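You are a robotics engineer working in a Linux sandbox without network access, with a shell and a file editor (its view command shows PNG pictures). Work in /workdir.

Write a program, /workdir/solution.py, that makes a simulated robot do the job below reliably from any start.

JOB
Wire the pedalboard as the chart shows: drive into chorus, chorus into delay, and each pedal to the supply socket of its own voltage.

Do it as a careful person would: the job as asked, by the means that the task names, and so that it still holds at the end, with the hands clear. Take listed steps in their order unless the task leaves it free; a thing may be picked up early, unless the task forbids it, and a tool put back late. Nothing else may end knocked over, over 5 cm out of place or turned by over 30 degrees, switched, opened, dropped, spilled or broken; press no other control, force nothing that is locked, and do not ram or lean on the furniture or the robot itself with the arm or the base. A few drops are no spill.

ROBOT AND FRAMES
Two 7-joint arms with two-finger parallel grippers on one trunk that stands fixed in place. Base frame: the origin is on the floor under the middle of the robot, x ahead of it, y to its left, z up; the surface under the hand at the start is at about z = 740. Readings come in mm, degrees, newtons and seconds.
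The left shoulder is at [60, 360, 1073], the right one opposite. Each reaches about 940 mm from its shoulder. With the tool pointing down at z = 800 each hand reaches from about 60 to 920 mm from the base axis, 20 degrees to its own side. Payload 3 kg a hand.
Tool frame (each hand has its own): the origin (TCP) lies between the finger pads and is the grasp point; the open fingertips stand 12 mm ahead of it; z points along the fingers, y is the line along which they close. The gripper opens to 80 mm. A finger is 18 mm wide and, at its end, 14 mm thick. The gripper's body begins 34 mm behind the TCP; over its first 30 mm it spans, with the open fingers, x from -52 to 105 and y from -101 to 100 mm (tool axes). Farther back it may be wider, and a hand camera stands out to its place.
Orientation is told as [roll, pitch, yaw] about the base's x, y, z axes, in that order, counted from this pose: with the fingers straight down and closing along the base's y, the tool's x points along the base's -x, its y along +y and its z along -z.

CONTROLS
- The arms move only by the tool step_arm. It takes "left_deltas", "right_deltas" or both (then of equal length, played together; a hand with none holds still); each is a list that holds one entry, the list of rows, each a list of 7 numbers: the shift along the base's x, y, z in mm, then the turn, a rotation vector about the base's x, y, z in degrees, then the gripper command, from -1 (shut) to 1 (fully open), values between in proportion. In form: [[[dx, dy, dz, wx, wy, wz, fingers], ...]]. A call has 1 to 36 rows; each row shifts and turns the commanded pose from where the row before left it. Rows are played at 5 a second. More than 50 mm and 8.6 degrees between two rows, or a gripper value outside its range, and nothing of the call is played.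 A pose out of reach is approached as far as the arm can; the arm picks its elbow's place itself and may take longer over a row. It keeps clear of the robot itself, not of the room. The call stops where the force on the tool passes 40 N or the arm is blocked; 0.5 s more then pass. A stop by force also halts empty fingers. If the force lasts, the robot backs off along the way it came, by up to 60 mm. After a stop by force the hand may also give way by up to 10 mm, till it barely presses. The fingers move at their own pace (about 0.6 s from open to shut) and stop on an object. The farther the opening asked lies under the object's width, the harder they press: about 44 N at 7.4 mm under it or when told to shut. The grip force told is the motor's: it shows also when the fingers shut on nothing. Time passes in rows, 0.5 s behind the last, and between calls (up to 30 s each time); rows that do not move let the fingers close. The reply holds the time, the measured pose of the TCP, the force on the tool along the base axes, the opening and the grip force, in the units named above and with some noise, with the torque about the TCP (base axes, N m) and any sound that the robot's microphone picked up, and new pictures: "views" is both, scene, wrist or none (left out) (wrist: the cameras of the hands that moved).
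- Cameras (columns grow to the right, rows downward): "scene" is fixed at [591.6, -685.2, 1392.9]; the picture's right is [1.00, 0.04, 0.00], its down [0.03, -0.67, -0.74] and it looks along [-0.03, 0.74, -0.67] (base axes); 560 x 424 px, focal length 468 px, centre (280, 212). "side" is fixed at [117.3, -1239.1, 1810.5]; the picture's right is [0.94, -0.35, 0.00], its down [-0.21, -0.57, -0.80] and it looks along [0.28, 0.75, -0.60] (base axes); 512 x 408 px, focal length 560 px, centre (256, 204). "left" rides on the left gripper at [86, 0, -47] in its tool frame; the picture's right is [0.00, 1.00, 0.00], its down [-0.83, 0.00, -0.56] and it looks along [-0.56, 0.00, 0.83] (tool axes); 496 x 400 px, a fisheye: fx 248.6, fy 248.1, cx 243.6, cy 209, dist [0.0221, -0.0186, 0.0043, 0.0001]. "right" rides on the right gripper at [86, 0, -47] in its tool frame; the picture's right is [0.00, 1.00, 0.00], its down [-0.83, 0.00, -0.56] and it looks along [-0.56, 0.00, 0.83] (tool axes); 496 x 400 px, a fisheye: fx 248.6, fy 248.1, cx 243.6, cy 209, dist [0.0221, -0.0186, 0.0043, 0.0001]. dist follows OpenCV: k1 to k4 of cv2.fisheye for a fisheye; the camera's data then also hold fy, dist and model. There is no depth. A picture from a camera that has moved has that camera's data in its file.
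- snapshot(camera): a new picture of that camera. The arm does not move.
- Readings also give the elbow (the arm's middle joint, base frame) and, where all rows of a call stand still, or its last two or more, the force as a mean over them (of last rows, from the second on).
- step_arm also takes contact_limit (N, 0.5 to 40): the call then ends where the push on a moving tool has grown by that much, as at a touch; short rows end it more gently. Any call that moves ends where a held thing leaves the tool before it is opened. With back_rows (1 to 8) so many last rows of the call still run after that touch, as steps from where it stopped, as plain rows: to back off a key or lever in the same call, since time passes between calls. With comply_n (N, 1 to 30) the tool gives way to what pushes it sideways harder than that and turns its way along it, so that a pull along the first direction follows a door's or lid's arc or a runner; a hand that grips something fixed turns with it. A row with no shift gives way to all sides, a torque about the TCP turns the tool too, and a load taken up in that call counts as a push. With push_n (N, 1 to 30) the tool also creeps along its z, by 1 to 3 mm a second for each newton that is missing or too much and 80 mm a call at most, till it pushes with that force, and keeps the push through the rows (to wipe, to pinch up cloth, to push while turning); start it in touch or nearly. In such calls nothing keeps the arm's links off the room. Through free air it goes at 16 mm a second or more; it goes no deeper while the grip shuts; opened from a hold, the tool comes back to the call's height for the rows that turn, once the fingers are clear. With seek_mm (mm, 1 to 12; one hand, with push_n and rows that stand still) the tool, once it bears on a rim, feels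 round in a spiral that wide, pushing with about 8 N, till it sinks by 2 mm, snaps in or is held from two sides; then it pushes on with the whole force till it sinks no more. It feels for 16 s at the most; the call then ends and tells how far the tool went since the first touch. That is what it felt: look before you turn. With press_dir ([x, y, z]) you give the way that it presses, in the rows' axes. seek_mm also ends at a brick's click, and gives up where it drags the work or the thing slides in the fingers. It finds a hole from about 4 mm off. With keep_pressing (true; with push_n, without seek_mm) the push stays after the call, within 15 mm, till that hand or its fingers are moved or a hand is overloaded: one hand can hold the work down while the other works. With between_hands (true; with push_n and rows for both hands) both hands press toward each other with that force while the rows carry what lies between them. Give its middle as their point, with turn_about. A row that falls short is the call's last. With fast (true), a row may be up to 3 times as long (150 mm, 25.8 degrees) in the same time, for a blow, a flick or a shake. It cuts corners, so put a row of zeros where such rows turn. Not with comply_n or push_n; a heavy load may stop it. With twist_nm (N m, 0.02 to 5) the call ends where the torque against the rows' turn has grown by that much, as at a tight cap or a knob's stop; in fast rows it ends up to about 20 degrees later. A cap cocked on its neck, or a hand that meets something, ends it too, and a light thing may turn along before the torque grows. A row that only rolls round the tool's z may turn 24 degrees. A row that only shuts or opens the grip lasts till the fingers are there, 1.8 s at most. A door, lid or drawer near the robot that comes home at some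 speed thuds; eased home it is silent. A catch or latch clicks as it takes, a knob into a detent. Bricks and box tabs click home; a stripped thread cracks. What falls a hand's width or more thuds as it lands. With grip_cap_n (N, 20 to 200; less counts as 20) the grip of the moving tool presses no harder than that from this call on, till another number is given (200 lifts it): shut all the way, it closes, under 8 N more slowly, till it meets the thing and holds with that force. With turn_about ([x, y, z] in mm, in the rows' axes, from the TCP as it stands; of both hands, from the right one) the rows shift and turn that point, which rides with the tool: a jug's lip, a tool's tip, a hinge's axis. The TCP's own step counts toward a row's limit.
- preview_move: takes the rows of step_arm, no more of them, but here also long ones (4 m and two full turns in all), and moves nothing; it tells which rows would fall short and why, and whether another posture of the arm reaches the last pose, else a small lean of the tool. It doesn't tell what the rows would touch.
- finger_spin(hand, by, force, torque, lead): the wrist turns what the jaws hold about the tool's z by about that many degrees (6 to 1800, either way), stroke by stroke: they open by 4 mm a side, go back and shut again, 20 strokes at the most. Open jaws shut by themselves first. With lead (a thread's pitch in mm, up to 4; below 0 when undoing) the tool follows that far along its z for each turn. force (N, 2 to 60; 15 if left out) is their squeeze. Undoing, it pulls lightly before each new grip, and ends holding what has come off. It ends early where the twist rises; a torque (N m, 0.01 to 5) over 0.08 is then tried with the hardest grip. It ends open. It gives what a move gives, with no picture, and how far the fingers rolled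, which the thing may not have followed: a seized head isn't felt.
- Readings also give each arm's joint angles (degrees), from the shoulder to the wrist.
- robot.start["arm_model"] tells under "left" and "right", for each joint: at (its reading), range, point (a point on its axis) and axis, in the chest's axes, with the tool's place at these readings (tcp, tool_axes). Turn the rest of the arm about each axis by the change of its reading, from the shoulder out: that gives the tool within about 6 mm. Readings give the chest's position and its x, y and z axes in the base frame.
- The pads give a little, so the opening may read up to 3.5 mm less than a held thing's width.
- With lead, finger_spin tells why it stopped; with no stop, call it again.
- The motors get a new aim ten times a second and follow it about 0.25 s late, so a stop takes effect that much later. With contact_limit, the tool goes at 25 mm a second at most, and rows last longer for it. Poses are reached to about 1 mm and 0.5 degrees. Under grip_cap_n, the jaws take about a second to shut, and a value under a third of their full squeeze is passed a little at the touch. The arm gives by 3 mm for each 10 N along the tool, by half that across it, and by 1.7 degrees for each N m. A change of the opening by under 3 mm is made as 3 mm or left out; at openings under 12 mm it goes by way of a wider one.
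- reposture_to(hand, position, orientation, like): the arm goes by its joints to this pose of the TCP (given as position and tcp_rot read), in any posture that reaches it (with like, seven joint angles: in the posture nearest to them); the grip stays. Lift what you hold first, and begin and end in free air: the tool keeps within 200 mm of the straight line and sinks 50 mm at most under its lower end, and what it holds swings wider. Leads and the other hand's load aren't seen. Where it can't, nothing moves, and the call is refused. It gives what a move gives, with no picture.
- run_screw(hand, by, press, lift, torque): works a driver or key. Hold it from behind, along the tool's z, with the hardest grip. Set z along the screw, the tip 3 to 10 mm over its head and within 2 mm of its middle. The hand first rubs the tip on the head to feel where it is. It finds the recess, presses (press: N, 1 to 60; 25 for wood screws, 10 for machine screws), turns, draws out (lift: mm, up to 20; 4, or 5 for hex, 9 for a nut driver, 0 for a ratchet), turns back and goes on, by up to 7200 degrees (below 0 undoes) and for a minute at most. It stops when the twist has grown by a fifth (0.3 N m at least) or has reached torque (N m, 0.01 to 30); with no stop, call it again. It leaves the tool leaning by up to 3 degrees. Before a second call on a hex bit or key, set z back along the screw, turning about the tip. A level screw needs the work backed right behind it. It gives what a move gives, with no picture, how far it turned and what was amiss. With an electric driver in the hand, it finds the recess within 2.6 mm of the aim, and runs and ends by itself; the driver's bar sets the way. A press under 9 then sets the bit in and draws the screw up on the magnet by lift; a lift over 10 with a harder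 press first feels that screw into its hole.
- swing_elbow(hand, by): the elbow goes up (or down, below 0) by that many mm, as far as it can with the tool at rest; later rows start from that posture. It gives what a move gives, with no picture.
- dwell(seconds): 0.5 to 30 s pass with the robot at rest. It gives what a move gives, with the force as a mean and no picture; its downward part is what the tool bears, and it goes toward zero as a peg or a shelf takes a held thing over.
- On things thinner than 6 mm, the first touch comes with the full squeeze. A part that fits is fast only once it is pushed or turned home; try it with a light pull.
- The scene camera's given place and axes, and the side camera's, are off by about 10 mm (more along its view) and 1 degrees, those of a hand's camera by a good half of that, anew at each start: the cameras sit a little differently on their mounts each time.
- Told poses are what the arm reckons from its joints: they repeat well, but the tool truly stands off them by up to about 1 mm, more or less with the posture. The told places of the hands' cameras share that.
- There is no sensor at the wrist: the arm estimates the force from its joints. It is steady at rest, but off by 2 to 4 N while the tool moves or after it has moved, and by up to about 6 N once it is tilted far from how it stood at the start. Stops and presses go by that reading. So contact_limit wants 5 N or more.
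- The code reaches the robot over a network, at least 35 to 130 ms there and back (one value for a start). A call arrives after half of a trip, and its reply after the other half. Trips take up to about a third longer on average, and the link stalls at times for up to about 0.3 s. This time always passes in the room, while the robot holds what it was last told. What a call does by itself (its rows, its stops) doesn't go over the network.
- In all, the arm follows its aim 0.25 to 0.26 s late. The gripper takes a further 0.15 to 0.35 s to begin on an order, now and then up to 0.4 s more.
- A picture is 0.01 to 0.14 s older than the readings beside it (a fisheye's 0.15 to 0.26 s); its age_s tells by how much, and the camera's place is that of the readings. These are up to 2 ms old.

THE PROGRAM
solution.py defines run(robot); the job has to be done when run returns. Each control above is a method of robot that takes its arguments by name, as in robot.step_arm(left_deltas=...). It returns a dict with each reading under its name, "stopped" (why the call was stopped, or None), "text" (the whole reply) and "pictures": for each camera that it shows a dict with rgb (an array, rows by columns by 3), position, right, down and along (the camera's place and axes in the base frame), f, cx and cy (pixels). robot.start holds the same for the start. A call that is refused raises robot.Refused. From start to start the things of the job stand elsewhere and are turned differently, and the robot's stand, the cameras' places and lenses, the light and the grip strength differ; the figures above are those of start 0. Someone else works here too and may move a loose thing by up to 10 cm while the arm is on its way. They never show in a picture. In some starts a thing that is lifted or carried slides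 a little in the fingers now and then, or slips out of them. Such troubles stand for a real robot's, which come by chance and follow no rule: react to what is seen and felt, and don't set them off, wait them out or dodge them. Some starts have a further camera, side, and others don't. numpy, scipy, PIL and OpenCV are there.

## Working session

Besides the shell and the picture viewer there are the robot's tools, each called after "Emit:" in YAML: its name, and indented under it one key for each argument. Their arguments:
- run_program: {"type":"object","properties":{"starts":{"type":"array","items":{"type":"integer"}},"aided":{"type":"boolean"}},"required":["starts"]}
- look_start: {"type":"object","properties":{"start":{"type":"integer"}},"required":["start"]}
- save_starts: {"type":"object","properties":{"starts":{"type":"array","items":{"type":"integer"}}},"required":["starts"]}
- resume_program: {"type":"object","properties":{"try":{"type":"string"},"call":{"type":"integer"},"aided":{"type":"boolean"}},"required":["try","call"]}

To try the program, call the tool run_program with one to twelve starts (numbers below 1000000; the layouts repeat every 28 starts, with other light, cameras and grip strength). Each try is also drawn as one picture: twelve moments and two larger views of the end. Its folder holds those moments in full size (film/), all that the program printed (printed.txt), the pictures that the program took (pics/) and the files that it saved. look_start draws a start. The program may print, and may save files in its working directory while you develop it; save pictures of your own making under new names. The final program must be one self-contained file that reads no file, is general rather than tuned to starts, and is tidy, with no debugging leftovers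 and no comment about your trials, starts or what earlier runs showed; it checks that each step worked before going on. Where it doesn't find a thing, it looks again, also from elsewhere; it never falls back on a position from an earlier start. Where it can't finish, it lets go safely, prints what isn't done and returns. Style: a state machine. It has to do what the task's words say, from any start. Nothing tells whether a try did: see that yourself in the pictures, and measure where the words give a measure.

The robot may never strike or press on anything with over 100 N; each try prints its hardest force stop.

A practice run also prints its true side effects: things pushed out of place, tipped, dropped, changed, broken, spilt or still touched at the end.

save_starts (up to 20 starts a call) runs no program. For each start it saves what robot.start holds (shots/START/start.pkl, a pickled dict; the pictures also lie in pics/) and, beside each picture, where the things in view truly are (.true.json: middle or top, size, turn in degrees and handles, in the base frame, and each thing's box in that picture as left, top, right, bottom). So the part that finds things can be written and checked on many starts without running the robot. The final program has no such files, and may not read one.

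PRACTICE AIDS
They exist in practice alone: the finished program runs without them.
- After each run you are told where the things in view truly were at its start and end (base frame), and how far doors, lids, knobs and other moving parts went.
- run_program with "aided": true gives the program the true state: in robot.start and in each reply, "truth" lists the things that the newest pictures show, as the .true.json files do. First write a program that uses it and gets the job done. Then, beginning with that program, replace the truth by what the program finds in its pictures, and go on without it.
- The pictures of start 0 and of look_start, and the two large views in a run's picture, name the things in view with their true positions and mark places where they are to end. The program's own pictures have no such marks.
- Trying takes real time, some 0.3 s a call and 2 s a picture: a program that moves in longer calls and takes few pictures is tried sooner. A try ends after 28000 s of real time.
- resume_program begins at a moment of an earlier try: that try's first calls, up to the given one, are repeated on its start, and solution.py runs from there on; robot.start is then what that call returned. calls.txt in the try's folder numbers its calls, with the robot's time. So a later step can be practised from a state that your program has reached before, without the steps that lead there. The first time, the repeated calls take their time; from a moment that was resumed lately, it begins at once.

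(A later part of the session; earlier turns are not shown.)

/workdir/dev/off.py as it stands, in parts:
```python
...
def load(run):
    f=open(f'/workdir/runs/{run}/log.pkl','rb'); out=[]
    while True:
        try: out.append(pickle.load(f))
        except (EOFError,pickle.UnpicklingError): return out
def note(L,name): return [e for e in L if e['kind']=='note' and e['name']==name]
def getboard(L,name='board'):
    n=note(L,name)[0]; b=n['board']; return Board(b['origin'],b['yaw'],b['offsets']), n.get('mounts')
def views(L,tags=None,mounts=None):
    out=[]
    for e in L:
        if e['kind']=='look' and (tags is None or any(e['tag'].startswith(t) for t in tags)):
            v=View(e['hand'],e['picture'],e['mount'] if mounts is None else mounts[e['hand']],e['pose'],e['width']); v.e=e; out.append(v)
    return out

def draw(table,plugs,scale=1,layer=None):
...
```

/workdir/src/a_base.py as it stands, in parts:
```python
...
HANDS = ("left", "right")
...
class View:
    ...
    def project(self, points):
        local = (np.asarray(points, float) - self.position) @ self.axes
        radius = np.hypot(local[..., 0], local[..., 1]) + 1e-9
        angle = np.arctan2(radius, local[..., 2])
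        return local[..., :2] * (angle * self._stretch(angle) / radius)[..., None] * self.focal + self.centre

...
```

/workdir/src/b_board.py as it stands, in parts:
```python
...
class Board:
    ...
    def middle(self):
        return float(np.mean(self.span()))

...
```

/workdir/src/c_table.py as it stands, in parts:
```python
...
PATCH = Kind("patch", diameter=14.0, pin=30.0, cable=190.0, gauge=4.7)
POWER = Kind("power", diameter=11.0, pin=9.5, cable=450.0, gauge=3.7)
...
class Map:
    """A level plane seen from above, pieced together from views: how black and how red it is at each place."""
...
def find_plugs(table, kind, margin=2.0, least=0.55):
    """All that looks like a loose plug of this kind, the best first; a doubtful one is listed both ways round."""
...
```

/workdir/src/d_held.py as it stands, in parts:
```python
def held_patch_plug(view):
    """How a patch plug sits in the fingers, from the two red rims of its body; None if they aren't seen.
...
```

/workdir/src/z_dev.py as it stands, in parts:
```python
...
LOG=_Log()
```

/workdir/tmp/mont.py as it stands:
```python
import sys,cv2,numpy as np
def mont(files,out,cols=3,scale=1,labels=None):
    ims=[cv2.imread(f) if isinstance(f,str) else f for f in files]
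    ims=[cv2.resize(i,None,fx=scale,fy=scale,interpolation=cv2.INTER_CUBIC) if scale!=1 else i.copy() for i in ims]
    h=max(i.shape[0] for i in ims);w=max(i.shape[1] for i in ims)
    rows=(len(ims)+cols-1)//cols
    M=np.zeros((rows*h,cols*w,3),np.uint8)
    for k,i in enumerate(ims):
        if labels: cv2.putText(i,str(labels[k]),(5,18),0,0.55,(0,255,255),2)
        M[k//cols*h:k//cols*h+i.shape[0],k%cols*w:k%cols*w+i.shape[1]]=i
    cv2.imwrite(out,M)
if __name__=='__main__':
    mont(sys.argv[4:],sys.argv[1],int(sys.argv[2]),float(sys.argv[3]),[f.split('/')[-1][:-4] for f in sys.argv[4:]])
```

Emit:
run_program:
  starts: [0,2,4,7,21,14]
  aided: true

```text
start 0: the program ran to its end; ended at 686 s after 386 calls; force stops 0; side effects: none; picture: runs/017_start0/film.png
truly, at the start (base frame, mm): patch lead middle [677.0, 201.0, 743.0]; patch plug middle [685.0, 327.0, 747.0], turned 177.0 degrees; patch plug middle [671.0, 75.0, 747.0], turned -3.0 degrees; patch lead middle [616.0, -186.0, 743.0]; patch plug middle [638.0, -62.0, 747.0], turned 170.0 degrees; patch plug middle [595.0, -310.0, 747.0], turned -10.0 degrees; power lead middle [492.0, -85.0, 742.0]; power plug middle [452.0, 157.0, 745.0], turned -171.0 degrees; power plug middle [532.0, -328.0, 745.0], turned -171.0 degrees; power lead middle [594.0, 129.0, 742.0]; power plug middle [621.0, 373.0, 745.0], turned 174.0 degrees; power plug middle [568.0, -116.0, 745.0], turned 174.0 degrees; power lead middle [650.0, 29.0, 742.0]; power plug middle [651.0, 275.0, 745.0], turned 180.0 degrees; power plug middle [649.0, -217.0, 745.0], turned 180.0 degrees; thumb wheel middle [516.0, -456.0, 758.0], turned -90.0 degrees
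truly, at the end (base frame, mm): patch lead middle [603.0, 25.0, 765.0]; patch plug middle [677.0, 51.0, 776.0], turned -92.0 degrees; patch plug middle [677.0, -5.0, 776.0], turned -89.0 degrees; patch lead middle [602.0, 136.0, 773.0]; patch plug middle [677.0, 113.0, 776.0], turned 90.0 degrees; patch plug middle [677.0, 169.0, 776.0], turned 90.0 degrees; power lead middle [559.0, -53.0, 754.0]; power plug middle [667.0, 82.0, 776.0], turned -93.0 degrees; power plug middle [667.0, -201.0, 776.0], turned 86.0 degrees; power lead middle [574.0, 34.0, 755.0]; power plug middle [667.0, 200.0, 776.0], turned -123.0 degrees; power plug middle [667.0, -139.0, 776.0], turned -86.0 degrees; power lead middle [542.0, -104.0, 755.0]; power plug middle [667.0, -170.0, 776.0], turned 92.0 degrees; power plug middle [667.0, -36.0, 776.0], turned 87.0 degrees; thumb wheel middle [516.0, -456.0, 758.0], turned -90.0 degrees
GRIP: the fingers came down on something beside the plug
GRIP: the fingers came down on something beside the plug
The pedalboard is wired.

start 2: the program ran to its end; ended at 491 s after 303 calls; force stops 1, the hardest at 40 N; side effects: none; picture: runs/017_start2/film.png
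truly, at the start (base frame, mm): patch lead middle [727.0, 93.0, 743.0]; patch plug middle [751.0, 216.0, 747.0], turned 166.0 degrees; patch plug middle [708.0, -31.0, 747.0], turned -10.0 degrees; patch lead middle [682.0, -280.0, 743.0]; patch plug middle [687.0, -154.0, 747.0], turned 178.0 degrees; patch plug middle [679.0, -406.0, 747.0], turned -2.0 degrees; power lead middle [530.0, -15.0, 742.0]; power plug middle [527.0, 231.0, 745.0], turned -179.0 degrees; power plug middle [533.0, -261.0, 745.0], turned -179.0 degrees; power lead middle [677.0, -13.0, 742.0]; power plug middle [648.0, 225.0, 745.0], turned -3.0 degrees; power plug middle [706.0, -250.0, 745.0], turned -7.0 degrees; power lead middle [651.0, -194.0, 743.0]; power plug middle [711.0, 42.0, 746.0], turned 179.0 degrees; power plug middle [604.0, -435.0, 745.0], turned -11.0 degrees; thumb wheel middle [566.0, -556.0, 758.0], turned -90.0 degrees
truly, at the end (base frame, mm): patch lead middle [656.0, -66.0, 763.0]; patch plug middle [727.0, -105.0, 776.0], turned 90.0 degrees; patch plug middle [727.0, -49.0, 776.0], turned 89.0 degrees; patch lead middle [652.0, 42.0, 766.0]; patch plug middle [727.0, 13.0, 776.0], turned 90.0 degrees; patch plug middle [727.0, 69.0, 776.0], turned 89.0 degrees; power lead middle [487.0, -17.0, 742.0]; power plug middle [526.0, 220.0, 746.0], turned 166.0 degrees; power plug middle [530.0, -252.0, 746.0], turned -155.0 degrees; power lead middle [623.0, -67.0, 755.0]; power plug middle [717.0, 100.0, 776.0], turned 91.0 degrees; power plug middle [717.0, -239.0, 776.0], turned -89.0 degrees; power lead middle [595.0, -189.0, 742.0]; power plug middle [661.0, 42.0, 746.0], turned 159.0 degrees; power plug middle [604.0, -430.0, 746.0], turned -169.0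 degrees; switch ring middle [614.0, -556.0, 757.0], turned -90.0 degrees
INSERT: the plug sits badly in the fingers
GRIP: the fingers came down on something beside the plug
SURVEY: stopped in row 11 (left hand): the arm was blocked; the commanded pose is now the measured one
SURVEY: stopped in row 11 (left hand): the arm was blocked; the commanded pose is now the measured one
SURVEY: stopped in row 11 (left hand): the arm was blocked; the commanded pose is now the measured one
SURVEY: stopped in row 11 (left hand): the arm was blocked; the commanded pose is now the measured one
SURVEY: stopped in row 11 (left hand): the arm was blocked; the commanded pose is now the measured one
SURVEY: stopped in row 10 (left hand): the arm was blocked; the commanded pose is now the measured one
SURVEY: stopped in row 10 (left hand): the arm was blocked; the commanded pose is now the measured one
SURVEY: stopped in row 10 (left hand): the arm was blocked; the commanded pose is now the measured one
SURVEY: stopped in row 10 (left hand): the force on the tool passed its limit at 40 N (the readings are from after the stop); the commanded pose is now the measured one
SURVEY: stopped in row 10 (left hand): the arm was blocked (forearm on something outside); the commanded pose is now the measured one
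SURVEY: the arm fell short
SURVEY: stopped in row 10 (left hand): the arm was blocked; the commanded pose is now the measured one
SURVEY: stopped in row 9 (left hand): the arm was blocked (forearm on something outside); the commanded pose is now the measured one
SURVEY: stopped in row 9 (left hand): the arm was blocked (forearm on something outside); the commanded pose is now the measured one
Not done: chorus to supply, delay to supply.

start 4: the program ran to its end; ended at 707 s after 426 calls; force stops 0; side effects: none; picture: runs/017_start4/film.png
truly, at the start (base frame, mm): patch lead middle [735.0, 203.0, 743.0]; patch plug middle [721.0, 329.0, 747.0], turned -173.0 degrees; patch plug middle [750.0, 78.0, 747.0], turned 7.0 degrees; patch lead middle [774.0, -223.0, 743.0]; patch plug middle [756.0, -98.0, 747.0], turned -169.0 degrees; patch plug middle [791.0, -348.0, 747.0], turned 8.0 degrees; power lead middle [595.0, 85.0, 742.0]; power plug middle [592.0, 330.0, 745.0], turned -179.0 degrees; power plug middle [598.0, -161.0, 745.0], turned -179.0 degrees; power lead middle [648.0, -66.0, 742.0]; power plug middle [656.0, 179.0, 745.0], turned 178.0 degrees; power plug middle [640.0, -312.0, 745.0], turned 178.0 degrees; power lead middle [695.0, 39.0, 742.0]; power plug middle [651.0, 279.0, 745.0], turned -167.0 degrees; power plug middle [673.0, -194.0, 745.0], turned -25.0 degrees; thumb wheel middle [616.0, -456.0, 758.0], turned -90.0 degrees
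truly, at the end (base frame, mm): patch lead middle [702.0, 141.0, 766.0]; patch plug middle [777.0, 169.0, 776.0], turned 90.0 degrees; patch plug middle [777.0, 113.0, 776.0], turned 87.0 degrees; patch lead middle [703.0, 23.0, 764.0]; patch plug middle [777.0, 51.0, 776.0], turned -90.0 degrees; patch plug middle [777.0, -5.0, 776.0], turned -90.0 degrees; power lead middle [594.0, 84.0, 742.0]; power plug middle [592.0, 330.0, 746.0], turned 180.0 degrees; power plug middle [596.0, -162.0, 745.0], turned 3.0 degrees; power lead middle [643.0, -66.0, 742.0]; power plug middle [651.0, 178.0, 746.0], turned -9.0 degrees; power plug middle [640.0, -312.0, 746.0], turned 179.0 degrees; power lead middle [601.0, 69.0, 749.0]; power plug middle [767.0, 200.0, 776.0], turned -93.0 degrees; power plug middle [569.0, -154.0, 746.0], turned -159.0 degrees; thumb wheel middle [616.0, -456.0, 758.0], turned -90.0 degrees
GRIP: the fingers came down on something beside the plug
GRIP: the fingers came down on something beside the plug
GRIP: the fingers came down on something beside the plug
GRIP: the fingers came down on something beside the plug
GRIP: the fingers came down on something beside the plug
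GRIP: the fingers came down on something beside the plug
GRIP: the fingers came down on something beside the plug
GRIP: the fingers came down on something beside the plug
GRIP: the fingers came down on something beside the plug
GRIP: the fingers came down on something beside the plug
GRIP: the fingers came down on something beside the plug
GRIP: the fingers came down on something beside the plug
GRIP: the fingers came down on something beside the plug
GRIP: the fingers came down on something beside the plug
GRIP: the fingers came down on something beside the plug
Not done: drive to supply, chorus to supply, delay to supply.

start 7: the program ran to its end; ended at 492 s after 356 calls; force stops 0; side effects: none; picture: runs/017_start7/film.png
truly, at the start (base frame, mm): patch lead middle [660.0, 99.0, 743.0]; patch plug middle [650.0, 224.0, 747.0], turned -175.0 degrees; patch plug middle [673.0, -27.0, 747.0], turned 5.0 degrees; patch lead middle [646.0, -139.0, 743.0]; patch plug middle [625.0, -15.0, 747.0], turned -170.0 degrees; patch plug middle [669.0, -263.0, 747.0], turned 10.0 degrees; power lead middle [474.0, -41.0, 742.0]; power plug middle [462.0, 205.0, 745.0], turned -177.0 degrees; power plug middle [485.0, -286.0, 745.0], turned -177.0 degrees; power lead middle [565.0, 100.0, 743.0]; power plug middle [593.0, 344.0, 745.0], turned -5.0 degrees; power plug middle [540.0, -144.0, 745.0], turned 178.0 degrees; power lead middle [567.0, -42.0, 744.0]; power plug middle [586.0, 200.0, 745.0], turned 172.0 degrees; power plug middle [546.0, -284.0, 745.0], turned -8.0 degrees; switch ring middle [564.0, -456.0, 757.0], turned -90.0 degrees
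truly, at the end (base frame, mm): patch lead middle [660.0, 99.0, 743.0]; patch plug middle [650.0, 224.0, 747.0], turned -175.0 degrees; patch plug middle [673.0, -27.0, 747.0], turned 5.0 degrees; patch lead middle [602.0, 142.0, 767.0]; patch plug middle [677.0, 169.0, 776.0], turned 92.0 degrees; patch plug middle [677.0, 113.0, 776.0], turned -86.0 degrees; power lead middle [471.0, -41.0, 742.0]; power plug middle [462.0, 204.0, 746.0], turned -179.0 degrees; power plug middle [485.0, -286.0, 746.0], turned -177.0 degrees; power lead middle [565.0, 100.0, 743.0]; power plug middle [593.0, 344.0, 746.0], turned -5.0 degrees; power plug middle [536.0, -144.0, 746.0], turned 174.0 degrees; power lead middle [567.0, -43.0, 744.0]; power plug middle [586.0, 200.0, 746.0], turned 172.0 degrees; power plug middle [546.0, -286.0, 746.0], turned 168.0 degrees; thumb wheel middle [516.0, -456.0, 758.0], turned -90.0 degrees
SURVEY: no patch lead is to be had
SURVEY: no patch lead is to be had
SURVEY: no patch lead is to be had
SURVEY: no patch lead is to be had
SURVEY: no patch lead is to be had
SURVEY: no patch lead is to be had
SURVEY: the arm fell short
SURVEY: no patch lead is to be had
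SURVEY: the arm fell short
SURVEY: no patch lead is to be had
SURVEY: no patch lead is to be had
SURVEY: no patch lead is to be had
SURVEY: no patch lead is to be had
SURVEY: no patch lead is to be had
SURVEY: no patch lead is to be had
Not done: chorus to delay, drive to supply, chorus to supply, delay to supply.

start 21: the program ran to its end; ended at 738 s after 416 calls; force stops 0; side effects: gb switch ring was pushed out of place; picture: runs/017_start21/film.png
truly, at the start (base frame, mm): patch lead middle [633.0, 175.0, 745.0]; patch plug middle [603.0, 298.0, 747.0], turned 15.0 degrees; patch plug middle [648.0, 50.0, 747.0], turned -173.0 degrees; patch lead middle [636.0, -256.0, 743.0]; patch plug middle [632.0, -130.0, 747.0], turned -178.0 degrees; patch plug middle [643.0, -382.0, 747.0], turned 3.0 degrees; power lead middle [567.0, -150.0, 742.0]; power plug middle [605.0, 92.0, 745.0], turned 170.0 degrees; power plug middle [524.0, -392.0, 745.0], turned 169.0 degrees; power lead middle [500.0, -51.0, 742.0]; power plug middle [491.0, 189.0, 745.0], turned -169.0 degrees; power plug middle [408.0, -258.0, 745.0], turned -51.0 degrees; power lead middle [667.0, -11.0, 742.0]; power plug middle [689.0, 234.0, 746.0], turned 14.0 degrees; power plug middle [654.0, -256.0, 745.0], turned -179.0 degrees; thumb wheel middle [516.0, -506.0, 758.0], turned -90.0 degrees
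truly, at the end (base frame, mm): patch lead middle [602.0, 89.0, 768.0]; patch plug middle [677.0, 119.0, 776.0], turned -90.0 degrees; patch plug middle [677.0, 63.0, 776.0], turned -90.0 degrees; patch lead middle [603.0, -21.0, 766.0]; patch plug middle [677.0, 1.0, 776.0], turned 90.0 degrees; patch plug middle [677.0, -55.0, 776.0], turned 90.0 degrees; power lead middle [559.0, -102.0, 755.0]; power plug middle [667.0, 32.0, 776.0], turned -98.0 degrees; power plug middle [667.0, -251.0, 776.0], turned -95.0 degrees; power lead middle [573.0, -16.0, 755.0]; power plug middle [667.0, 150.0, 776.0], turned -104.0 degrees; power plug middle [667.0, -189.0, 776.0], turned -87.0 degrees; power lead middle [543.0, -163.0, 756.0]; power plug middle [667.0, -220.0, 776.0], turned -112.0 degrees; power plug middle [667.0, -86.0, 776.0], turned 76.0 degrees; thumb wheel middle [516.0, -506.0, 758.0], turned -90.0 degrees
GRIP: the fingers came down on something beside the plug
APPROACH: the plug isn't where it was seen
GRIP: the fingers came down on something beside the plug
APPROACH: the plug isn't where it was seen
GRIP: the fingers came down on something beside the plug
APPROACH: the plug isn't where it was seen
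GRIP: the fingers came down on something beside the plug
APPROACH: the plug isn't where it was seen
GRIP: the fingers came down on something beside the plug
APPROACH: the plug isn't where it was seen
INSERT: the power plug didn't go home
The pedalboard is wired.

start 14: the program ran to its end; ended at 475 s after 356 calls; force stops 0; side effects: none; picture: runs/017_start14/film.png
truly, at the start (base frame, mm): patch lead middle [784.0, 304.0, 743.0]; patch plug middle [823.0, 424.0, 747.0], turned 161.0 degrees; patch plug middle [753.0, 182.0, 747.0], turned -14.0 degrees; patch lead middle [747.0, -47.0, 743.0]; patch plug middle [727.0, 78.0, 747.0], turned -170.0 degrees; patch plug middle [769.0, -171.0, 747.0], turned 10.0 degrees; power lead middle [572.0, 79.0, 742.0]; power plug middle [597.0, 324.0, 745.0], turned 174.0 degrees; power plug middle [547.0, -165.0, 745.0], turned 174.0 degrees; power lead middle [633.0, -28.0, 742.0]; power plug middle [632.0, 218.0, 745.0], turned -180.0 degrees; power plug middle [634.0, -274.0, 745.0], turned -180.0 degrees; power lead middle [671.0, -24.0, 742.0]; power plug middle [674.0, 221.0, 745.0], turned 179.0 degrees; power plug middle [667.0, -270.0, 745.0], turned 179.0 degrees; thumb wheel middle [616.0, -406.0, 758.0], turned -90.0 degrees
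truly, at the end (base frame, mm): patch lead middle [703.0, 190.0, 766.0]; patch plug middle [777.0, 219.0, 776.0], turned 91.0 degrees; patch plug middle [777.0, 163.0, 776.0], turned 90.0 degrees; patch lead middle [747.0, -47.0, 743.0]; patch plug middle [727.0, 78.0, 747.0], turned -170.0 degrees; patch plug middle [769.0, -171.0, 747.0], turned 10.0 degrees; power lead middle [572.0, 79.0, 742.0]; power plug middle [597.0, 324.0, 746.0], turned 173.0 degrees; power plug middle [547.0, -165.0, 746.0], turned 173.0 degrees; power lead middle [633.0, -28.0, 742.0]; power plug middle [631.0, 218.0, 746.0], turned -180.0 degrees; power plug middle [634.0, -274.0, 746.0], turned 180.0 degrees; power lead middle [671.0, -24.0, 742.0]; power plug middle [674.0, 222.0, 745.0], turned 1.0 degrees; power plug middle [667.0, -270.0, 746.0], turned 179.0 degrees; thumb wheel middle [616.0, -406.0, 758.0], turned -90.0 degrees
SURVEY: no patch lead is to be had
SURVEY: no patch lead is to be had
SURVEY: no patch lead is to be had
APPROACH: the plug lies too near the board for this grasp
SURVEY: no patch lead is to be had
SURVEY: no patch lead is to be had
SURVEY: no patch lead is to be had
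SURVEY: no patch lead is to be had
SURVEY: no patch lead is to be had
SURVEY: no patch lead is to be had
SURVEY: no patch lead is to be had
APPROACH: the plug lies too near the board for this grasp
APPROACH: the plug lies too near the board for this grasp
SURVEY: no patch lead is to be had
SURVEY: no patch lead is to be had
Not done: chorus to delay, drive to supply, chorus to supply, delay to supply.
```

```bash
cd /workdir; for d in runs/017_*; do echo $d; tail -1 $d/log.txt; done
```

```text
runs/017_start0
386  686 1016 end real=1016.1 cpu=43.3
runs/017_start14
356  475  790 end real=790.0 cpu=95.8
runs/017_start2
303  491  730 end real=730.5 cpu=41.1
runs/017_start21
416  738 1049 end real=1049.3 cpu=41.8
runs/017_start4
426  706  939 end real=939.0 cpu=53.7
runs/017_start7
356  492  806 end real=806.2 cpu=91.5
```

```bash
cd /workdir && grep -v "survey link\|close" runs/017_start2/log.txt | cut -c1-210 | sed -n '1,60p'; grep -h "grip " runs/017_start{0,4,21}/log.txt | cut -c1-60 | paste - - -
```

```text
 39   39   72 PLAN hand=right plug=679,-396@-92:0.99 g=(-2.5 0 -10) yaw=-91.5 to=(drive 2) cost=4.8
 44   49   81 grip short=0.0 crowded=False dz=0.3
 48   59  100 held guess=([-1.4  0.   8. ] -10) measured=([ 0.6 -0.   6.5] -8.5) fit=-23.1
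 50   67  114 seek off=[ 1.   0.   0.6 -0.5  0.4  0.1] snap=True w=12.8
 60   79  133 PLAN hand=left plug=529,-44@-126:1.00 g=(-2.5 0 0) yaw=-125.7 to=(chorus 0) cost=2.7
 65   89  146 grip short=0.0 crowded=False dz=-0.7
 68   96  160 held guess=([-3.4  0.   5.2] 0) measured=([-1.3 -0.   4.2] 0.5) fit=-27.5
 70  103  173 seek off=[0.9 0.8 0.3 0.4 0.9 0.1] snap=True w=12.8
 80  116  190 PLAN hand=left plug=750,205@76:0.92 g=(-2.5 0 30) yaw=75.6 to=[577.9 248.6 754.9   0.   30.   75.6] cost=26.8
 85  125  198 grip short=0.0 crowded=False dz=-0.5
100  148  239 PLAN hand=right plug=578,252@84:1.00 g=(-2.5 0 -10) yaw=84.2 to=(delay 0) cost=6.6
105  157  247 grip short=0.0 crowded=False dz=0.2
109  167  270 held guess=([-0.8  0.   8.1] -10) measured=([-1.1 -0.  10.2] -28.3) fit=-28.1
109  167  270 TROUBLE what=the plug sits badly in the fingers
122  186  302 PLAN hand=right plug=587,-110@-47:1.00 g=(-2.5 0 0) yaw=-47.3 to=(delay 0) cost=2.7
127  195  312 grip short=0.0 crowded=False dz=0.5
131  203  330 held guess=([-1.2 -0.   6.4] 0) measured=([-1.6 -0.   6.3] -2.4) fit=-29.6
133  210  345 seek off=[ 2.6  0.6 -0.1 -0.3  2.2 -0.1] snap=True w=12.8
143  223  365 PLAN hand=right plug=516,-53@-160:1.00 g=(-2.5 0 0) yaw=200.3 to=(chorus 2) cost=3.1
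148  235  376 grip short=0.0 crowded=False dz=0.5
151  244  394 held guess=([-2.9  0.   6.5] 0) measured=([-1.7 -0.   5.8] -0.8) fit=-32.3
153  253  407 seek off=[ 1.2  0.7  0.5 -0.4  1.4 -0.5] snap=True w=12.8
163  266  425 PLAN hand=left plug=647,224@87:1.00 g=(-2.5 0 0) yaw=87.0 to=(drive 1) cost=2.1
168  276  433 grip short=0.0 crowded=False dz=-0.6
173  294  473 seek off=[ 0.6  0.6 -0.8  0.3  1.  -0.3] snap=True w=9.5
183  310  496 PLAN hand=right plug=434,-269@-111:0.94 g=(-2.5 0 0) yaw=-111.3 to=(supply 0) cost=6.2
188  322  504 grip short=0.0 crowded=False dz=-0.7
192  335  527 seek off=[ 3.   0.6 -0.6 -0.2  1.5 -0.2] snap=True w=9.5
200  344  538 repost hand=right joints=(-138.3 -36.1 122.5 101.7 25.8 77.9 -25.1)
201  344  542    -> joints=(-6.4 21.8 -0.3 103.3 -2.1 72.7 -5.8) off=[-0.1  0.2 -0.4  0.  -0.1 -0.1] t=348.2
203  352  547 PLAN hand=right plug=625,-535@2:0.90 g=(-2.5 0 0) yaw=1.7 to=(chorus 1) cost=1.2
209  360  557 grip short=15.6 crowded=True dz=15.1
209  360  557 TROUBLE what=the fingers came down on something beside the plug
217  372  572 STOP tag=survey why=stopped in row 11 (left hand): the arm was blocked; the commanded pose is now the measured one
217  372  572 TROUBLE what=stopped in row 11 (left hand): the arm was blocked; the commanded pose is now the measured one
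224  382  586 STOP tag=survey why=stopped in row 11 (left hand): the arm was blocked; the commanded pose is now the measured one
224  382  586 TROUBLE what=stopped in row 11 (left hand): the arm was blocked; the commanded pose is now the measured one
231  392  601 STOP tag=survey why=stopped in row 11 (left hand): the arm was blocked; the commanded pose is now the measured one
231  392  601 TROUBLE what=stopped in row 11 (left hand): the arm was blocked; the commanded pose is now the measured one
238  403  615 STOP tag=survey why=stopped in row 11 (left hand): the arm was blocked; the commanded pose is now the measured one
238  403  615 TROUBLE what=stopped in row 11 (left hand): the arm was blocked; the commanded pose is now the measured one
245  412  627 STOP tag=survey why=stopped in row 11 (left hand): the arm was blocked; the commanded pose is now the measured one
245  412  627 TROUBLE what=stopped in row 11 (left hand): the arm was blocked; the commanded pose is now the measured one
252  422  640 STOP tag=survey why=stopped in row 10 (left hand): the arm was blocked; the commanded pose is now the measured one
252  422  640 TROUBLE what=stopped in row 10 (left hand): the arm was blocked; the commanded pose is now the measured one
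259  432  652 STOP tag=survey why=stopped in row 10 (left hand): the arm was blocked; the commanded pose is now the measured one
259  432  652 TROUBLE what=stopped in row 10 (left hand): the arm was blocked; the commanded pose is now the measured one
266  440  664 STOP tag=survey why=stopped in row 10 (left hand): the arm was blocked; the commanded pose is now the measured one
266  440  664 TROUBLE what=stopped in row 10 (left hand): the arm was blocked; the commanded pose is now the measured one
273  449  677 STOP tag=survey why=stopped in row 10 (left hand): the force on the tool passed its limit at 40 N (the readings are from after the stop); the commanded pose is now the me
273  449  677 TROUBLE what=stopped in row 10 (left hand): the force on the tool passed its limit at 40 N (the readings are from after the stop); the commanded pose is now the me
280  459  690 STOP tag=survey why=stopped in row 10 (left hand): the arm was blocked (forearm on something outside); the commanded pose is now the measured one
280  459  690 TROUBLE what=stopped in row 10 (left hand): the arm was blocked (forearm on something outside); the commanded pose is now the measured one
281  462  692 STOP tag=survey why=the arm fell short
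281  462  692 TROUBLE what=the arm fell short
288  470  703 STOP tag=survey why=stopped in row 10 (left hand): the arm was blocked; the commanded pose is now the measured one
288  470  703 TROUBLE what=stopped in row 10 (left hand): the arm was blocked; the commanded pose is now the measured one
295  480  715 STOP tag=survey why=stopped in row 9 (left hand): the arm was blocked (forearm on something outside); the commanded pose is now the measured one
295  480  715 TROUBLE what=stopped in row 9 (left hand): the arm was blocked (forearm on something outside); the commanded pose is now the measured one
302  489  729 STOP tag=survey why=stopped in row 9 (left hand): the arm was blocked (forearm on something outside); the commanded pose is now the measured one
 44   54   85 grip short=0.0 crowded=False dz=-0.3	 66   89  138 grip short=3.1 crowded=False dz=2.8	 87  132  210 grip short=0.0 crowded=False dz=0.3
109  172  268 grip short=0.0 crowded=False dz=0.3	129  206  316 grip short=0.0 crowded=False dz=1.7	150  248  383 grip short=0.0 crowded=True dz=0.9
172  291  442 grip short=0.0 crowded=False dz=0.4	205  357  539 grip short=15.5 crowded=True dz=15.0	232  394  593 grip short=15.4 crowded=True dz=14.9
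277  472  696 grip short=0.0 crowded=False dz=-0.3	297  509  742 grip short=0.0 crowded=False dz=-0.5	317  551  810 grip short=0.0 crowded=False dz=0.4
336  586  859 grip short=0.0 crowded=False dz=0.5	356  618  905 grip short=0.0 crowded=False dz=0.0	376  662  976 grip short=0.0 crowded=False dz=-0.5
 44   51   79 grip short=0.0 crowded=False dz=-0.4	 65   95  147 grip short=0.0 crowded=False dz=-0.5	 86  138  211 grip short=0.0 crowded=False dz=-1.0
106  172  257 grip short=0.0 crowded=False dz=-0.7	127  205  311 grip short=3.2 crowded=False dz=2.7	148  237  358 grip short=0.0 crowded=True dz=-1.9
169  281  419 grip short=0.0 crowded=False dz=0.6	189  324  478 grip short=0.0 crowded=False dz=-0.9	210  367  538 grip short=7.3 crowded=True dz=6.7
225  391  567 grip short=5.7 crowded=True dz=5.1	240  416  595 grip short=6.6 crowded=True dz=7.0	256  442  623 grip short=7.2 crowded=True dz=6.6
271  466  649 grip short=6.2 crowded=True dz=6.5	286  488  673 grip short=7.5 crowded=True dz=6.9	301  512  700 grip short=6.6 crowded=True dz=6.2
316  535  726 grip short=7.3 crowded=True dz=6.7	332  560  758 grip short=6.0 crowded=True dz=6.1	347  583  790 grip short=7.3 crowded=True dz=7.0
363  608  820 grip short=5.8 crowded=True dz=5.2	378  631  846 grip short=7.6 crowded=True dz=7.0	393  654  875 grip short=7.1 crowded=True dz=6.5
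408  677  904 grip short=7.2 crowded=True dz=6.7	424  702  934 grip short=5.4 crowded=True dz=4.9	 44   50   75 grip short=0.0 crowded=False dz=0.2
 65   91  138 grip short=0.0 crowded=False dz=-0.1	 86  130  201 grip short=0.0 crowded=False dz=0.2	107  175  268 grip short=0.0 crowded=False dz=0.5
128  215  334 grip short=0.0 crowded=False dz=0.0	148  258  392 grip short=0.0 crowded=False dz=0.2	168  291  441 grip short=15.8 crowded=True dz=15.2
192  334  490 grip short=0.0 crowded=False dz=-0.5	212  376  547 grip short=0.0 crowded=False dz=0.3	232  408  592 grip short=15.9 crowded=True dz=15.4
258  447  637 grip short=15.7 crowded=True dz=15.3	284  486  681 grip short=15.8 crowded=True dz=15.3	310  526  727 grip short=10.8 crowded=True dz=10.2
334  564  777 grip short=0.0 crowded=False dz=-0.1	355  595  823 grip short=0.0 crowded=False dz=0.1	386  673  959 grip short=0.0 crowded=False dz=0.0
406  715 1021 grip short=0.0 crowded=False dz=-0.4		
```

View /workdir/runs/017_start2/film.png

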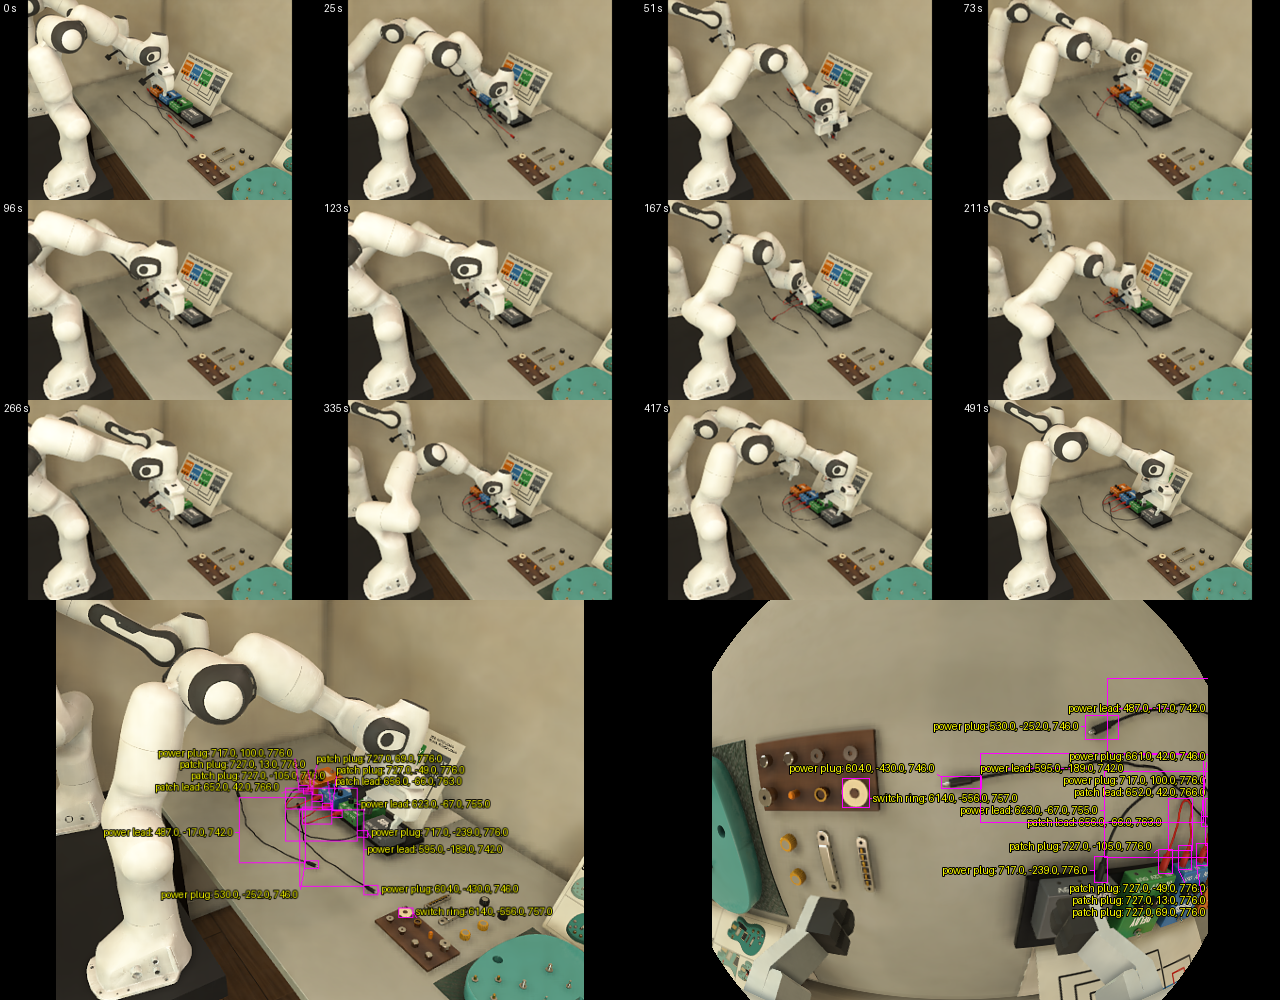

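```bash
cd /workdir && cat > tmp/a5.py <<'E'
exec(open('/workdir/dev/off.py').read())
def tr(run,hand,a,b):
  L=load(run)
  for e in L:
    if e['kind']=='move' and a<=e['call']<=b and hand in e['paths']:
        r=e['reading']; q=np.array(r[hand+'_joint angles'])
        print(e['call'],e['tag'],np.round(r[hand+'_position']),np.round(r[hand+'_tcp_rot']),np.round(q),np.round(r[hand+'_elbow']))
tr('017_start2','left',175,217); tr('017_start2','right',181,197)
for run in sorted(glob.glob('runs/017*')):
    L=load(run[5:]); b,_=getboard(L); R=[e['reading'] for e in L if e['kind']=='move']
    print(run,b.origin[1]+b.middle(),[ (np.array([r[h+'_elbow'] for r in R]).min(0),np.array([r[h+'_elbow'] for r in R]).max(0), max(abs(r[h+'_joint angles'][2]) for r in R)) for h in HANDS])
L=load('017_start2')
for v in views(L,['insert']):
    tr=min([t for t in v.e['truth'] if t['name']=='patch plug'],key=lambda t:np.linalg.norm(np.array(t['centre'])-v.tcp)); print(v.e['call'],tr['tilt'],v.e['pose'][4])
E
python3 tmp/a5.py 2>&1 | cut -c1-260
```

```text
175 release [711. 100. 840.] [ 0.  1. -0.] [27. 44. -7. 89.  6. 49. 18.] [ 311.  242. 1245.]
176 survey [631.  26. 958.] [-0. 18.  0.] [30. 36. -2. 81. 10. 79. 24.] [ 281.  238. 1280.]
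179 survey [630. 256. 958.] [ 0. 18.  0.] [ 17.  23.  -8. 102.   6.  73.   6.] [ 253.  314. 1333.]
182 survey [ 400.  366. 1079.] [ 0.  0. -0.] [ 13. -39. -12. 153.  -8.  66.   6.] [ -70.  407. 1369.]
195 survey [631. 256. 958.] [ 0. 18. -0.] [ 18.  23. -10. 102.   7.  74.   6.] [ 253.  312. 1332.]
198 survey [631.  26. 958.] [ 0. 18. -0.] [30. 36. -2. 80. 10. 80. 24.] [ 283.  237. 1278.]
202 survey [ 400.  367. 1079.] [ 0.  0. -0.] [ 16. -39. -15. 153. -10.  66.   8.] [ -68.  418. 1368.]
211 survey [631. 256. 957.] [ 0. 18. -0.] [ 21.  23. -13. 102.   8.  74.   5.] [ 253.  306. 1331.]
214 survey [632.  26. 957.] [ 0. 18. -0.] [31. 37. -4. 80. 11. 80. 24.] [ 281.  234. 1277.]
217 survey [ 401.  364. 1076.] [-0.  0. -0.] [ 19. -40. -18. 153. -12.  66.  10.] [ -66.  430. 1366.]
184 approach [ 435. -267.  839.] [   0.    0. -111.] [-96.  -8. 115. 158.  23.  20. 109.] [ 142. -287. 1380.]
186 grip [ 436. -266.  834.] [   0.    0. -112.] [-98. -10. 118. 157.  27.  20. 107.] [ 145. -277. 1377.]
187 grip [ 436. -266.  766.] [   0.    0. -112.] [-119.  -25.  145.  150.   61.   16.   82.] [ 196. -210. 1329.]
188 grip [ 436. -266.  752.] [   0.    0. -112.] [-115.  -30.  143.  148.   70.   19.   75.] [ 196. -185. 1313.]
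189 grip [ 436. -266.  752.] [   0.    0. -112.] [-115.  -30.  143.  148.   70.   19.   75.] [ 196. -185. 1313.]
190 carry [ 692. -241.  821.] [0. 0. 0.] [-133.  -46.  140.  103.   40.   46.  -14.] [ 282. -198. 1249.]
191 insert [ 698. -241.  782.] [0. 0. 0.] [-133.  -52.  140.  100.   46.   46.  -16.] [ 295. -186. 1218.]
192 insert [ 717. -239.  783.] [-0.  2. -0.] [-135.  -55.  139.   94.   45.   50.  -14.] [ 306. -189. 1202.]
193 release [ 717. -239.  783.] [-0.  2. -0.] [-135.  -55.  139.   94.   45.   50.  -14.] [ 306. -189. 1202.]
194 release [ 714. -239.  839.] [-0.  2. -0.] [-131.  -50.  135.   96.   42.   54.  -13.] [ 288. -190. 1233.]
195 survey [ 632. -204.  959.] [ 0. 18.  0.] [-123.  -36.  128.   98.   30.   80.   -5.] [ 238. -207. 1300.]
runs/017_start0 12.477821604668833 [(array([ -66.9,  118.9, 1102.9]), array([ 341. ,  411.2, 1399. ]), 31.9), (array([ -72.9, -415.9, 1096.9]), array([ 312. , -114.1, 1398.9]), 20.9)]
runs/017_start14 61.967617966748875 [(array([ -41.1,  240. , 1135. ]), array([ 381.1,  390. , 1385. ]), 22.5), (array([ -73.1, -379. , 1112.9]), array([ 369.1, -218.2, 1372.8]), 14.7)]
runs/017_start2 -88.81014993580553 [(array([ -73.2,  184. , 1172.8]), array([ 366. ,  434. , 1392.1]), 29.2), (array([ -47.9, -424.1, 1097. ]), array([ 341.1, -140.9, 1387.1]), 145.3)]
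runs/017_start21 -37.87712457773428 [(array([ -75.2,  197. , 1227.2]), array([ 342. ,  465. , 1390.1]), 33.2), (array([ -66.9, -411. , 1113. ]), array([ 320.1, -112. , 1399. ]), 32.1)]
runs/017_start4 11.81313965555313 [(array([ -84. ,  141. , 1135.9]), array([ 360.8,  463.9, 1378.1]), 35.6), (array([ -73. , -421. , 1155.2]), array([ 374. , -244. , 1376.1]), 26.5)]
runs/017_start7 11.122761363949229 [(array([ -72.9,  142. , 1197.9]), array([ 312. ,  392. , 1396.9]), 20.8), (array([ -73. , -371. , 1252.8]), array([ 331.8, -257. , 1389. ]), 18.9)]
48 91 -10.1
68 90 0.0
109 90 -10.0
131 90 0.2
151 90 0.2
```

```bash
cd /workdir && cat > tmp/c.py <<'E'
exec(open('/workdir/dev/off.py').read())
ims=[];lab=[]
for a in sys.argv[1:]:
    run,call=a.split(':'); L=load(run); board,_=getboard(L)
    i=[k for k,e in enumerate(L) if e['kind']=='note' and e['name']=='close' and e['call']<=int(call)][-1]; e=L[i]
    seated=[n for n in note(L,'survey') if n['call']<e['call']][-1]['seated']
    v=views(L[i-1:i])[0]; kind=PATCH if e['plug'][0]=='patch' else POWER; c=e['plug'][1]
    T=Map([v],board,seated,c-75,c+75,0.5,kind.diameter/2)
    P=find_plugs(T,kind,1.2,0.65); print(a,e['call'],[LOG.P(p) for p in P])
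    ims+=[draw(T,P),draw(T,[],layer=T.black+.5*T.red+.25*(1-T.seen))]; lab+=[a[4:],'']
mont(ims,'tmp/o.png',4 if len(ims)<9 else 6,labels=lab)
E
python3 tmp/c.py 017_start2:209 017_start0:205 017_start21:168 017_start21:310 017_start4:210 017_start4:256; grep -A3 "PLAN" runs/017_start4/log.txt | sed -n '41,62p' | cut -c1-170
```

```text
017_start2:209 205 ['627,-535@-9:0.78', '636,-597@-94:0.76', '635,-583@93:0.75', '620,-535@178:0.69']
017_start0:205 201 ['579,-434@-10:0.75']
017_start21:168 164 ['577,-484@-9:0.81', '585,-533@93:0.73', '585,-546@-94:0.72', '569,-484@177:0.70']
017_start21:310 306 ['578,-484@-5:0.80', '565,-484@-174:0.76', '585,-532@93:0.72', '581,-539@-113:0.67']
017_start4:210 206 ['596,-163@-87:0.97', '570,-155@-69:0.94']
017_start4:256 252 ['596,-162@-88:0.99', '570,-155@-69:0.93']
210  367  538 TROUBLE what=the fingers came down on something beside the plug
--
219  380  555 PLAN hand=right plug=570,-153@-69:0.88 g=(-2.5 0 0) yaw=-69.4 to=(supply 0) cost=19.5
221  384  561 close found=(569,-153@-69:0.92)
225  391  567 grip short=5.7 crowded=True dz=5.1
225  391  567 TROUBLE what=the fingers came down on something beside the plug
--
234  405  586 PLAN hand=right plug=569,-153@-70:0.88 g=(-2.5 0 0) yaw=-69.8 to=(supply 0) cost=31.7
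236  409  590 close found=(569,-153@-69:0.94)
240  416  595 grip short=6.6 crowded=True dz=7.0
240  416  595 TROUBLE what=the fingers came down on something beside the plug
--
250  432  615 PLAN hand=right plug=570,-153@-69:0.88 g=(13 0 0) yaw=-69.4 to=[ 594.3 -220.1  752.     0.     0.   -69.4] cost=37.7
252  436  618 close found=(569,-153@-69:0.93)
256  442  623 grip short=7.2 crowded=True dz=6.6
256  442  623 TROUBLE what=the fingers came down on something beside the plug
--
265  455  640 PLAN hand=right plug=570,-153@-70:0.90 g=(-2.5 0 0) yaw=-69.8 to=(supply 0) cost=42.5
267  459  644 close found=(569,-153@-69:0.92)
271  466  649 grip short=6.2 crowded=True dz=6.5
271  466  649 TROUBLE what=the fingers came down on something beside the plug
--
```

View /workdir/tmp/o.png

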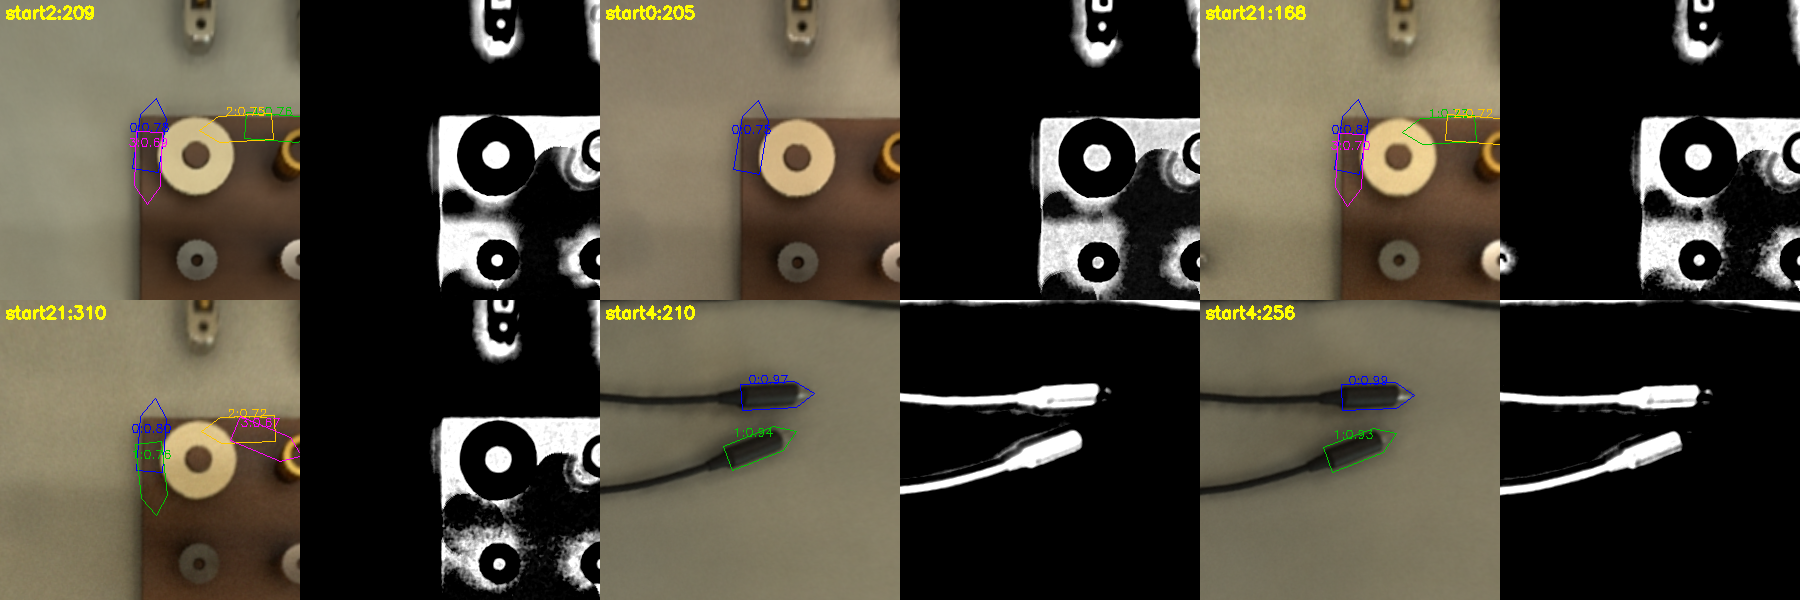

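```bash
cd /workdir && cat > tmp/a7.py <<'E'
exec(open('/workdir/dev/off.py').read())
S=pickle.load(open('tmp/held.pkl','rb'))
if len(S)<15:
  for run in sorted(glob.glob('runs/017*')):
    for v in views(load(run[5:]),['insert']):
        tr=min([t for t in v.e['truth'] if t['name']=='patch plug'],key=lambda t:np.linalg.norm(np.array(t['centre'])-v.tcp))
        t=math.radians(tr['tilt']-90); ax=np.array([math.cos(t),0,math.sin(t)])
        S.append((v.e,(np.array(tr['centre'])-9.75*ax-v.tcp)@v.tool,tr['tilt']-90+v.e['pose'][4]))
  pickle.dump(S,open('tmp/held.pkl','wb'))
E=[];ims=[]
for k,(e,m,t) in enumerate(S):
    v=views([e])[0]; r=held_patch_plug(v); E.append([*(r[0]-m),r[1]-t,t,LOG.fit] if r else [np.nan]*6)
    if not abs(E[-1][3])<2.5:
        c=np.round(v.project(v.tcp+v.tool@[0,0,6])).astype(int); o=c-[45,55]
        ims.append(cv2.resize(v.rgb[o[1]:o[1]+110,o[0]:o[0]+90,::-1],None,fx=3,fy=3,interpolation=cv2.INTER_CUBIC)); print(k,e['call'],np.array(E[-1]),m)
print(np.array(E).T[[0,2,3,5]]); mont(ims,'tmp/o.png',6)
E
python3 tmp/a7.py; grep -h "seek\|push" runs/017*/log.txt | grep -v "snap=True"; grep -h "gaps" runs/017*/log.txt;  sed -n '/^35[0-9]/,/^39/p' runs/017_start21/log.txt | cut -c1-160; cat tmp/t12.py
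```

```text
12 504 [ -7.4   0.2   5.4   8.1 -10.1 -24.2] [-4.7 -0.2 10.9]
13 510 [ -1.5  -0.5   1.    3.8  -7.3 -29.5] [-3.2  0.5 10.3]
17 153 [ -1.8   0.6   1.3   3.   -0.1 -23.3] [-4.5 -0.6  9. ]
22 109 [  0.3  -0.7   2.6 -18.3 -10.  -28.1] [-1.4  0.7  7.7]
23 131 [ -0.9  -0.1   0.4  -2.6   0.2 -29.6] [-0.7  0.1  5.9]
27 90 [  0.9   0.2  -0.3  -3.3  -0.1 -28.9] [-2.3 -0.2  5.6]
[[  0.8  -0.7  -0.3  -0.    0.9   2.2  -1.1   1.1   0.2   0.3   0.8   0.4  -7.4  -1.5  -0.2  -2.2   0.4  -1.8   0.1   0.8   0.8   1.2   0.3  -0.9   0.5  -0.3  -0.2   0.9   1.5  -0.6  -1.   -1.8
   -1.3 -10.5   0.1]
 [ -1.1  -0.1  -0.5  -0.3  -1.3  -1.6   0.1  -1.3  -0.5  -1.   -1.4  -0.7   5.4   1.   -1.3   0.3  -1.2   1.3  -0.4  -1.   -0.8  -0.5   2.6   0.4  -0.9  -0.7  -0.3  -0.3  -0.6   0.   -0.1   0.1
   -0.3   3.5  -2.1]
 [  0.1   1.1  -0.3  -0.6  -0.8   0.3   0.3   0.1   0.4  -1.1  -0.9  -0.2   8.1   3.8   0.5   1.3   0.6   3.   -0.1   0.1   0.6   0.5 -18.3  -2.6  -1.    0.5   0.6  -3.3  -0.9   0.5   0.3   0.
   -1.4  -1.8   0.4]
 [-25.6 -30.4 -29.3 -27.6 -22.9 -26.2 -28.  -28.4 -26.9 -26.6 -27.7 -26.6 -24.2 -29.5 -13.8 -27.5 -24.9 -23.3 -27.5 -36.4 -23.1 -27.5 -28.1 -29.6 -32.3 -28.3 -35.3 -28.9 -32.6 -24.7 -26.8 -22.3
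  -24.  -14.7 -34.8]]
 92  146  237 seek off=[-7.6 -1.1 -0.4  0.3 -0.   0.3] snap=False w=12.6
155  265  410 seek off=[-7.4 -0.7 -1.3 -0.2  0.4  0.1] snap=False w=12.2
360  621  875 seek off=[ 0.3  0.3 -5.  -0.6  1.1 -0.6] snap=False w=9.9
362  623  879 push off=[ 0.7  0.4 -4.8 -0.7  1.7 -0.6] snap=False w=9.9
365  642  917 seek off=[ 0.6  0.2 -5.1 -0.2  1.2 -1. ] snap=False w=9.9
367  644  921 push off=[ 1.   0.3 -5.1 -0.4  2.2 -1.1] snap=False w=9.9
385  682 1014 gaps gaps=(-1.0 -0.5 0.0 0.5 -1.5 -1.5 -0.5 -1.5 1.0 -1.5)
415  734 1047 gaps gaps=(-1.0 -0.5 -1.0 0.0 -1.5 -2.0 0.0 -1.5 0.5 -2.0)
350  586  814 PLAN hand=right plug=531,284@69:0.96 g=(-2.5 0 -10) yaw=69.3 to=(supply 1) cost=4.4
352  590  818 close found=(531,288@71:0.97)
355  595  823 grip short=0.0 crowded=False dz=0.1
360  621  875 seek off=[ 0.3  0.3 -5.  -0.6  1.1 -0.6] snap=False w=9.9
362  623  879 push off=[ 0.7  0.4 -4.8 -0.7  1.7 -0.6] snap=False w=9.9
365  642  917 seek off=[ 0.6  0.2 -5.1 -0.2  1.2 -1. ] snap=False w=9.9
367  644  921 push off=[ 1.   0.3 -5.1 -0.4  2.2 -1.1] snap=False w=9.9
368  647  926 TROUBLE what=the power plug didn't go home
379  661  949 survey link=power n=6 plugs=(505,-483@-178:0.97 575,-484@-3:0.96 387,-53@58:0.85 527,-238@11:0.84 524,-239@-156:0.70) costs=() exp=[ 526.3 -237.5]
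381  665  952 PLAN hand=right plug=527,-238@11:0.84 g=(-2.5 0 0) yaw=11.2 to=(supply 1) cost=5.2
383  667  956 close found=(527,-237@12:0.93 522,-238@-169:0.81)
386  673  959 grip short=0.0 crowded=False dz=0.0
391  692  994 seek off=[ 0.6 -0.1 -0.9 -0.1  1.2  0.1] snap=True w=9.5
exec(open('dev/off.py').read())
import os; os.chdir('tmp')
class R: start=pickle.load(open('/workdir/shots/0/start.pkl','rb'))
for run in ('008_start21','008_start4'):
    L=load(run); b,m=getboard(L); V=views(L,['table'],m)
    T=Map(V,b,b.origin[:2]+[-400,-450],b.origin[:2]+[120,450],1.0,5); rig=Rig(R)
    links=read_wiring(views(L,['calib'],m),b); print(LOG.labels[2])
    for link in links:
        F,_,_=sort_out(T,link[0],2 if link[0] is PATCH else 3); t=time.time()
        pl=Planner(rig,b,T,link,set(),[])
        for p in itertools.islice(pl.plans(F),2):
            g=p.grasp; print(link[0].name,p.hand,LOG.P(g.plug),(g.ahead,g.skew,g.pitch),round(p.yaw),p.socket or p.way[-1],p.landing,p.way[0],round(p.cost,1),round(time.time()-t,1))
```

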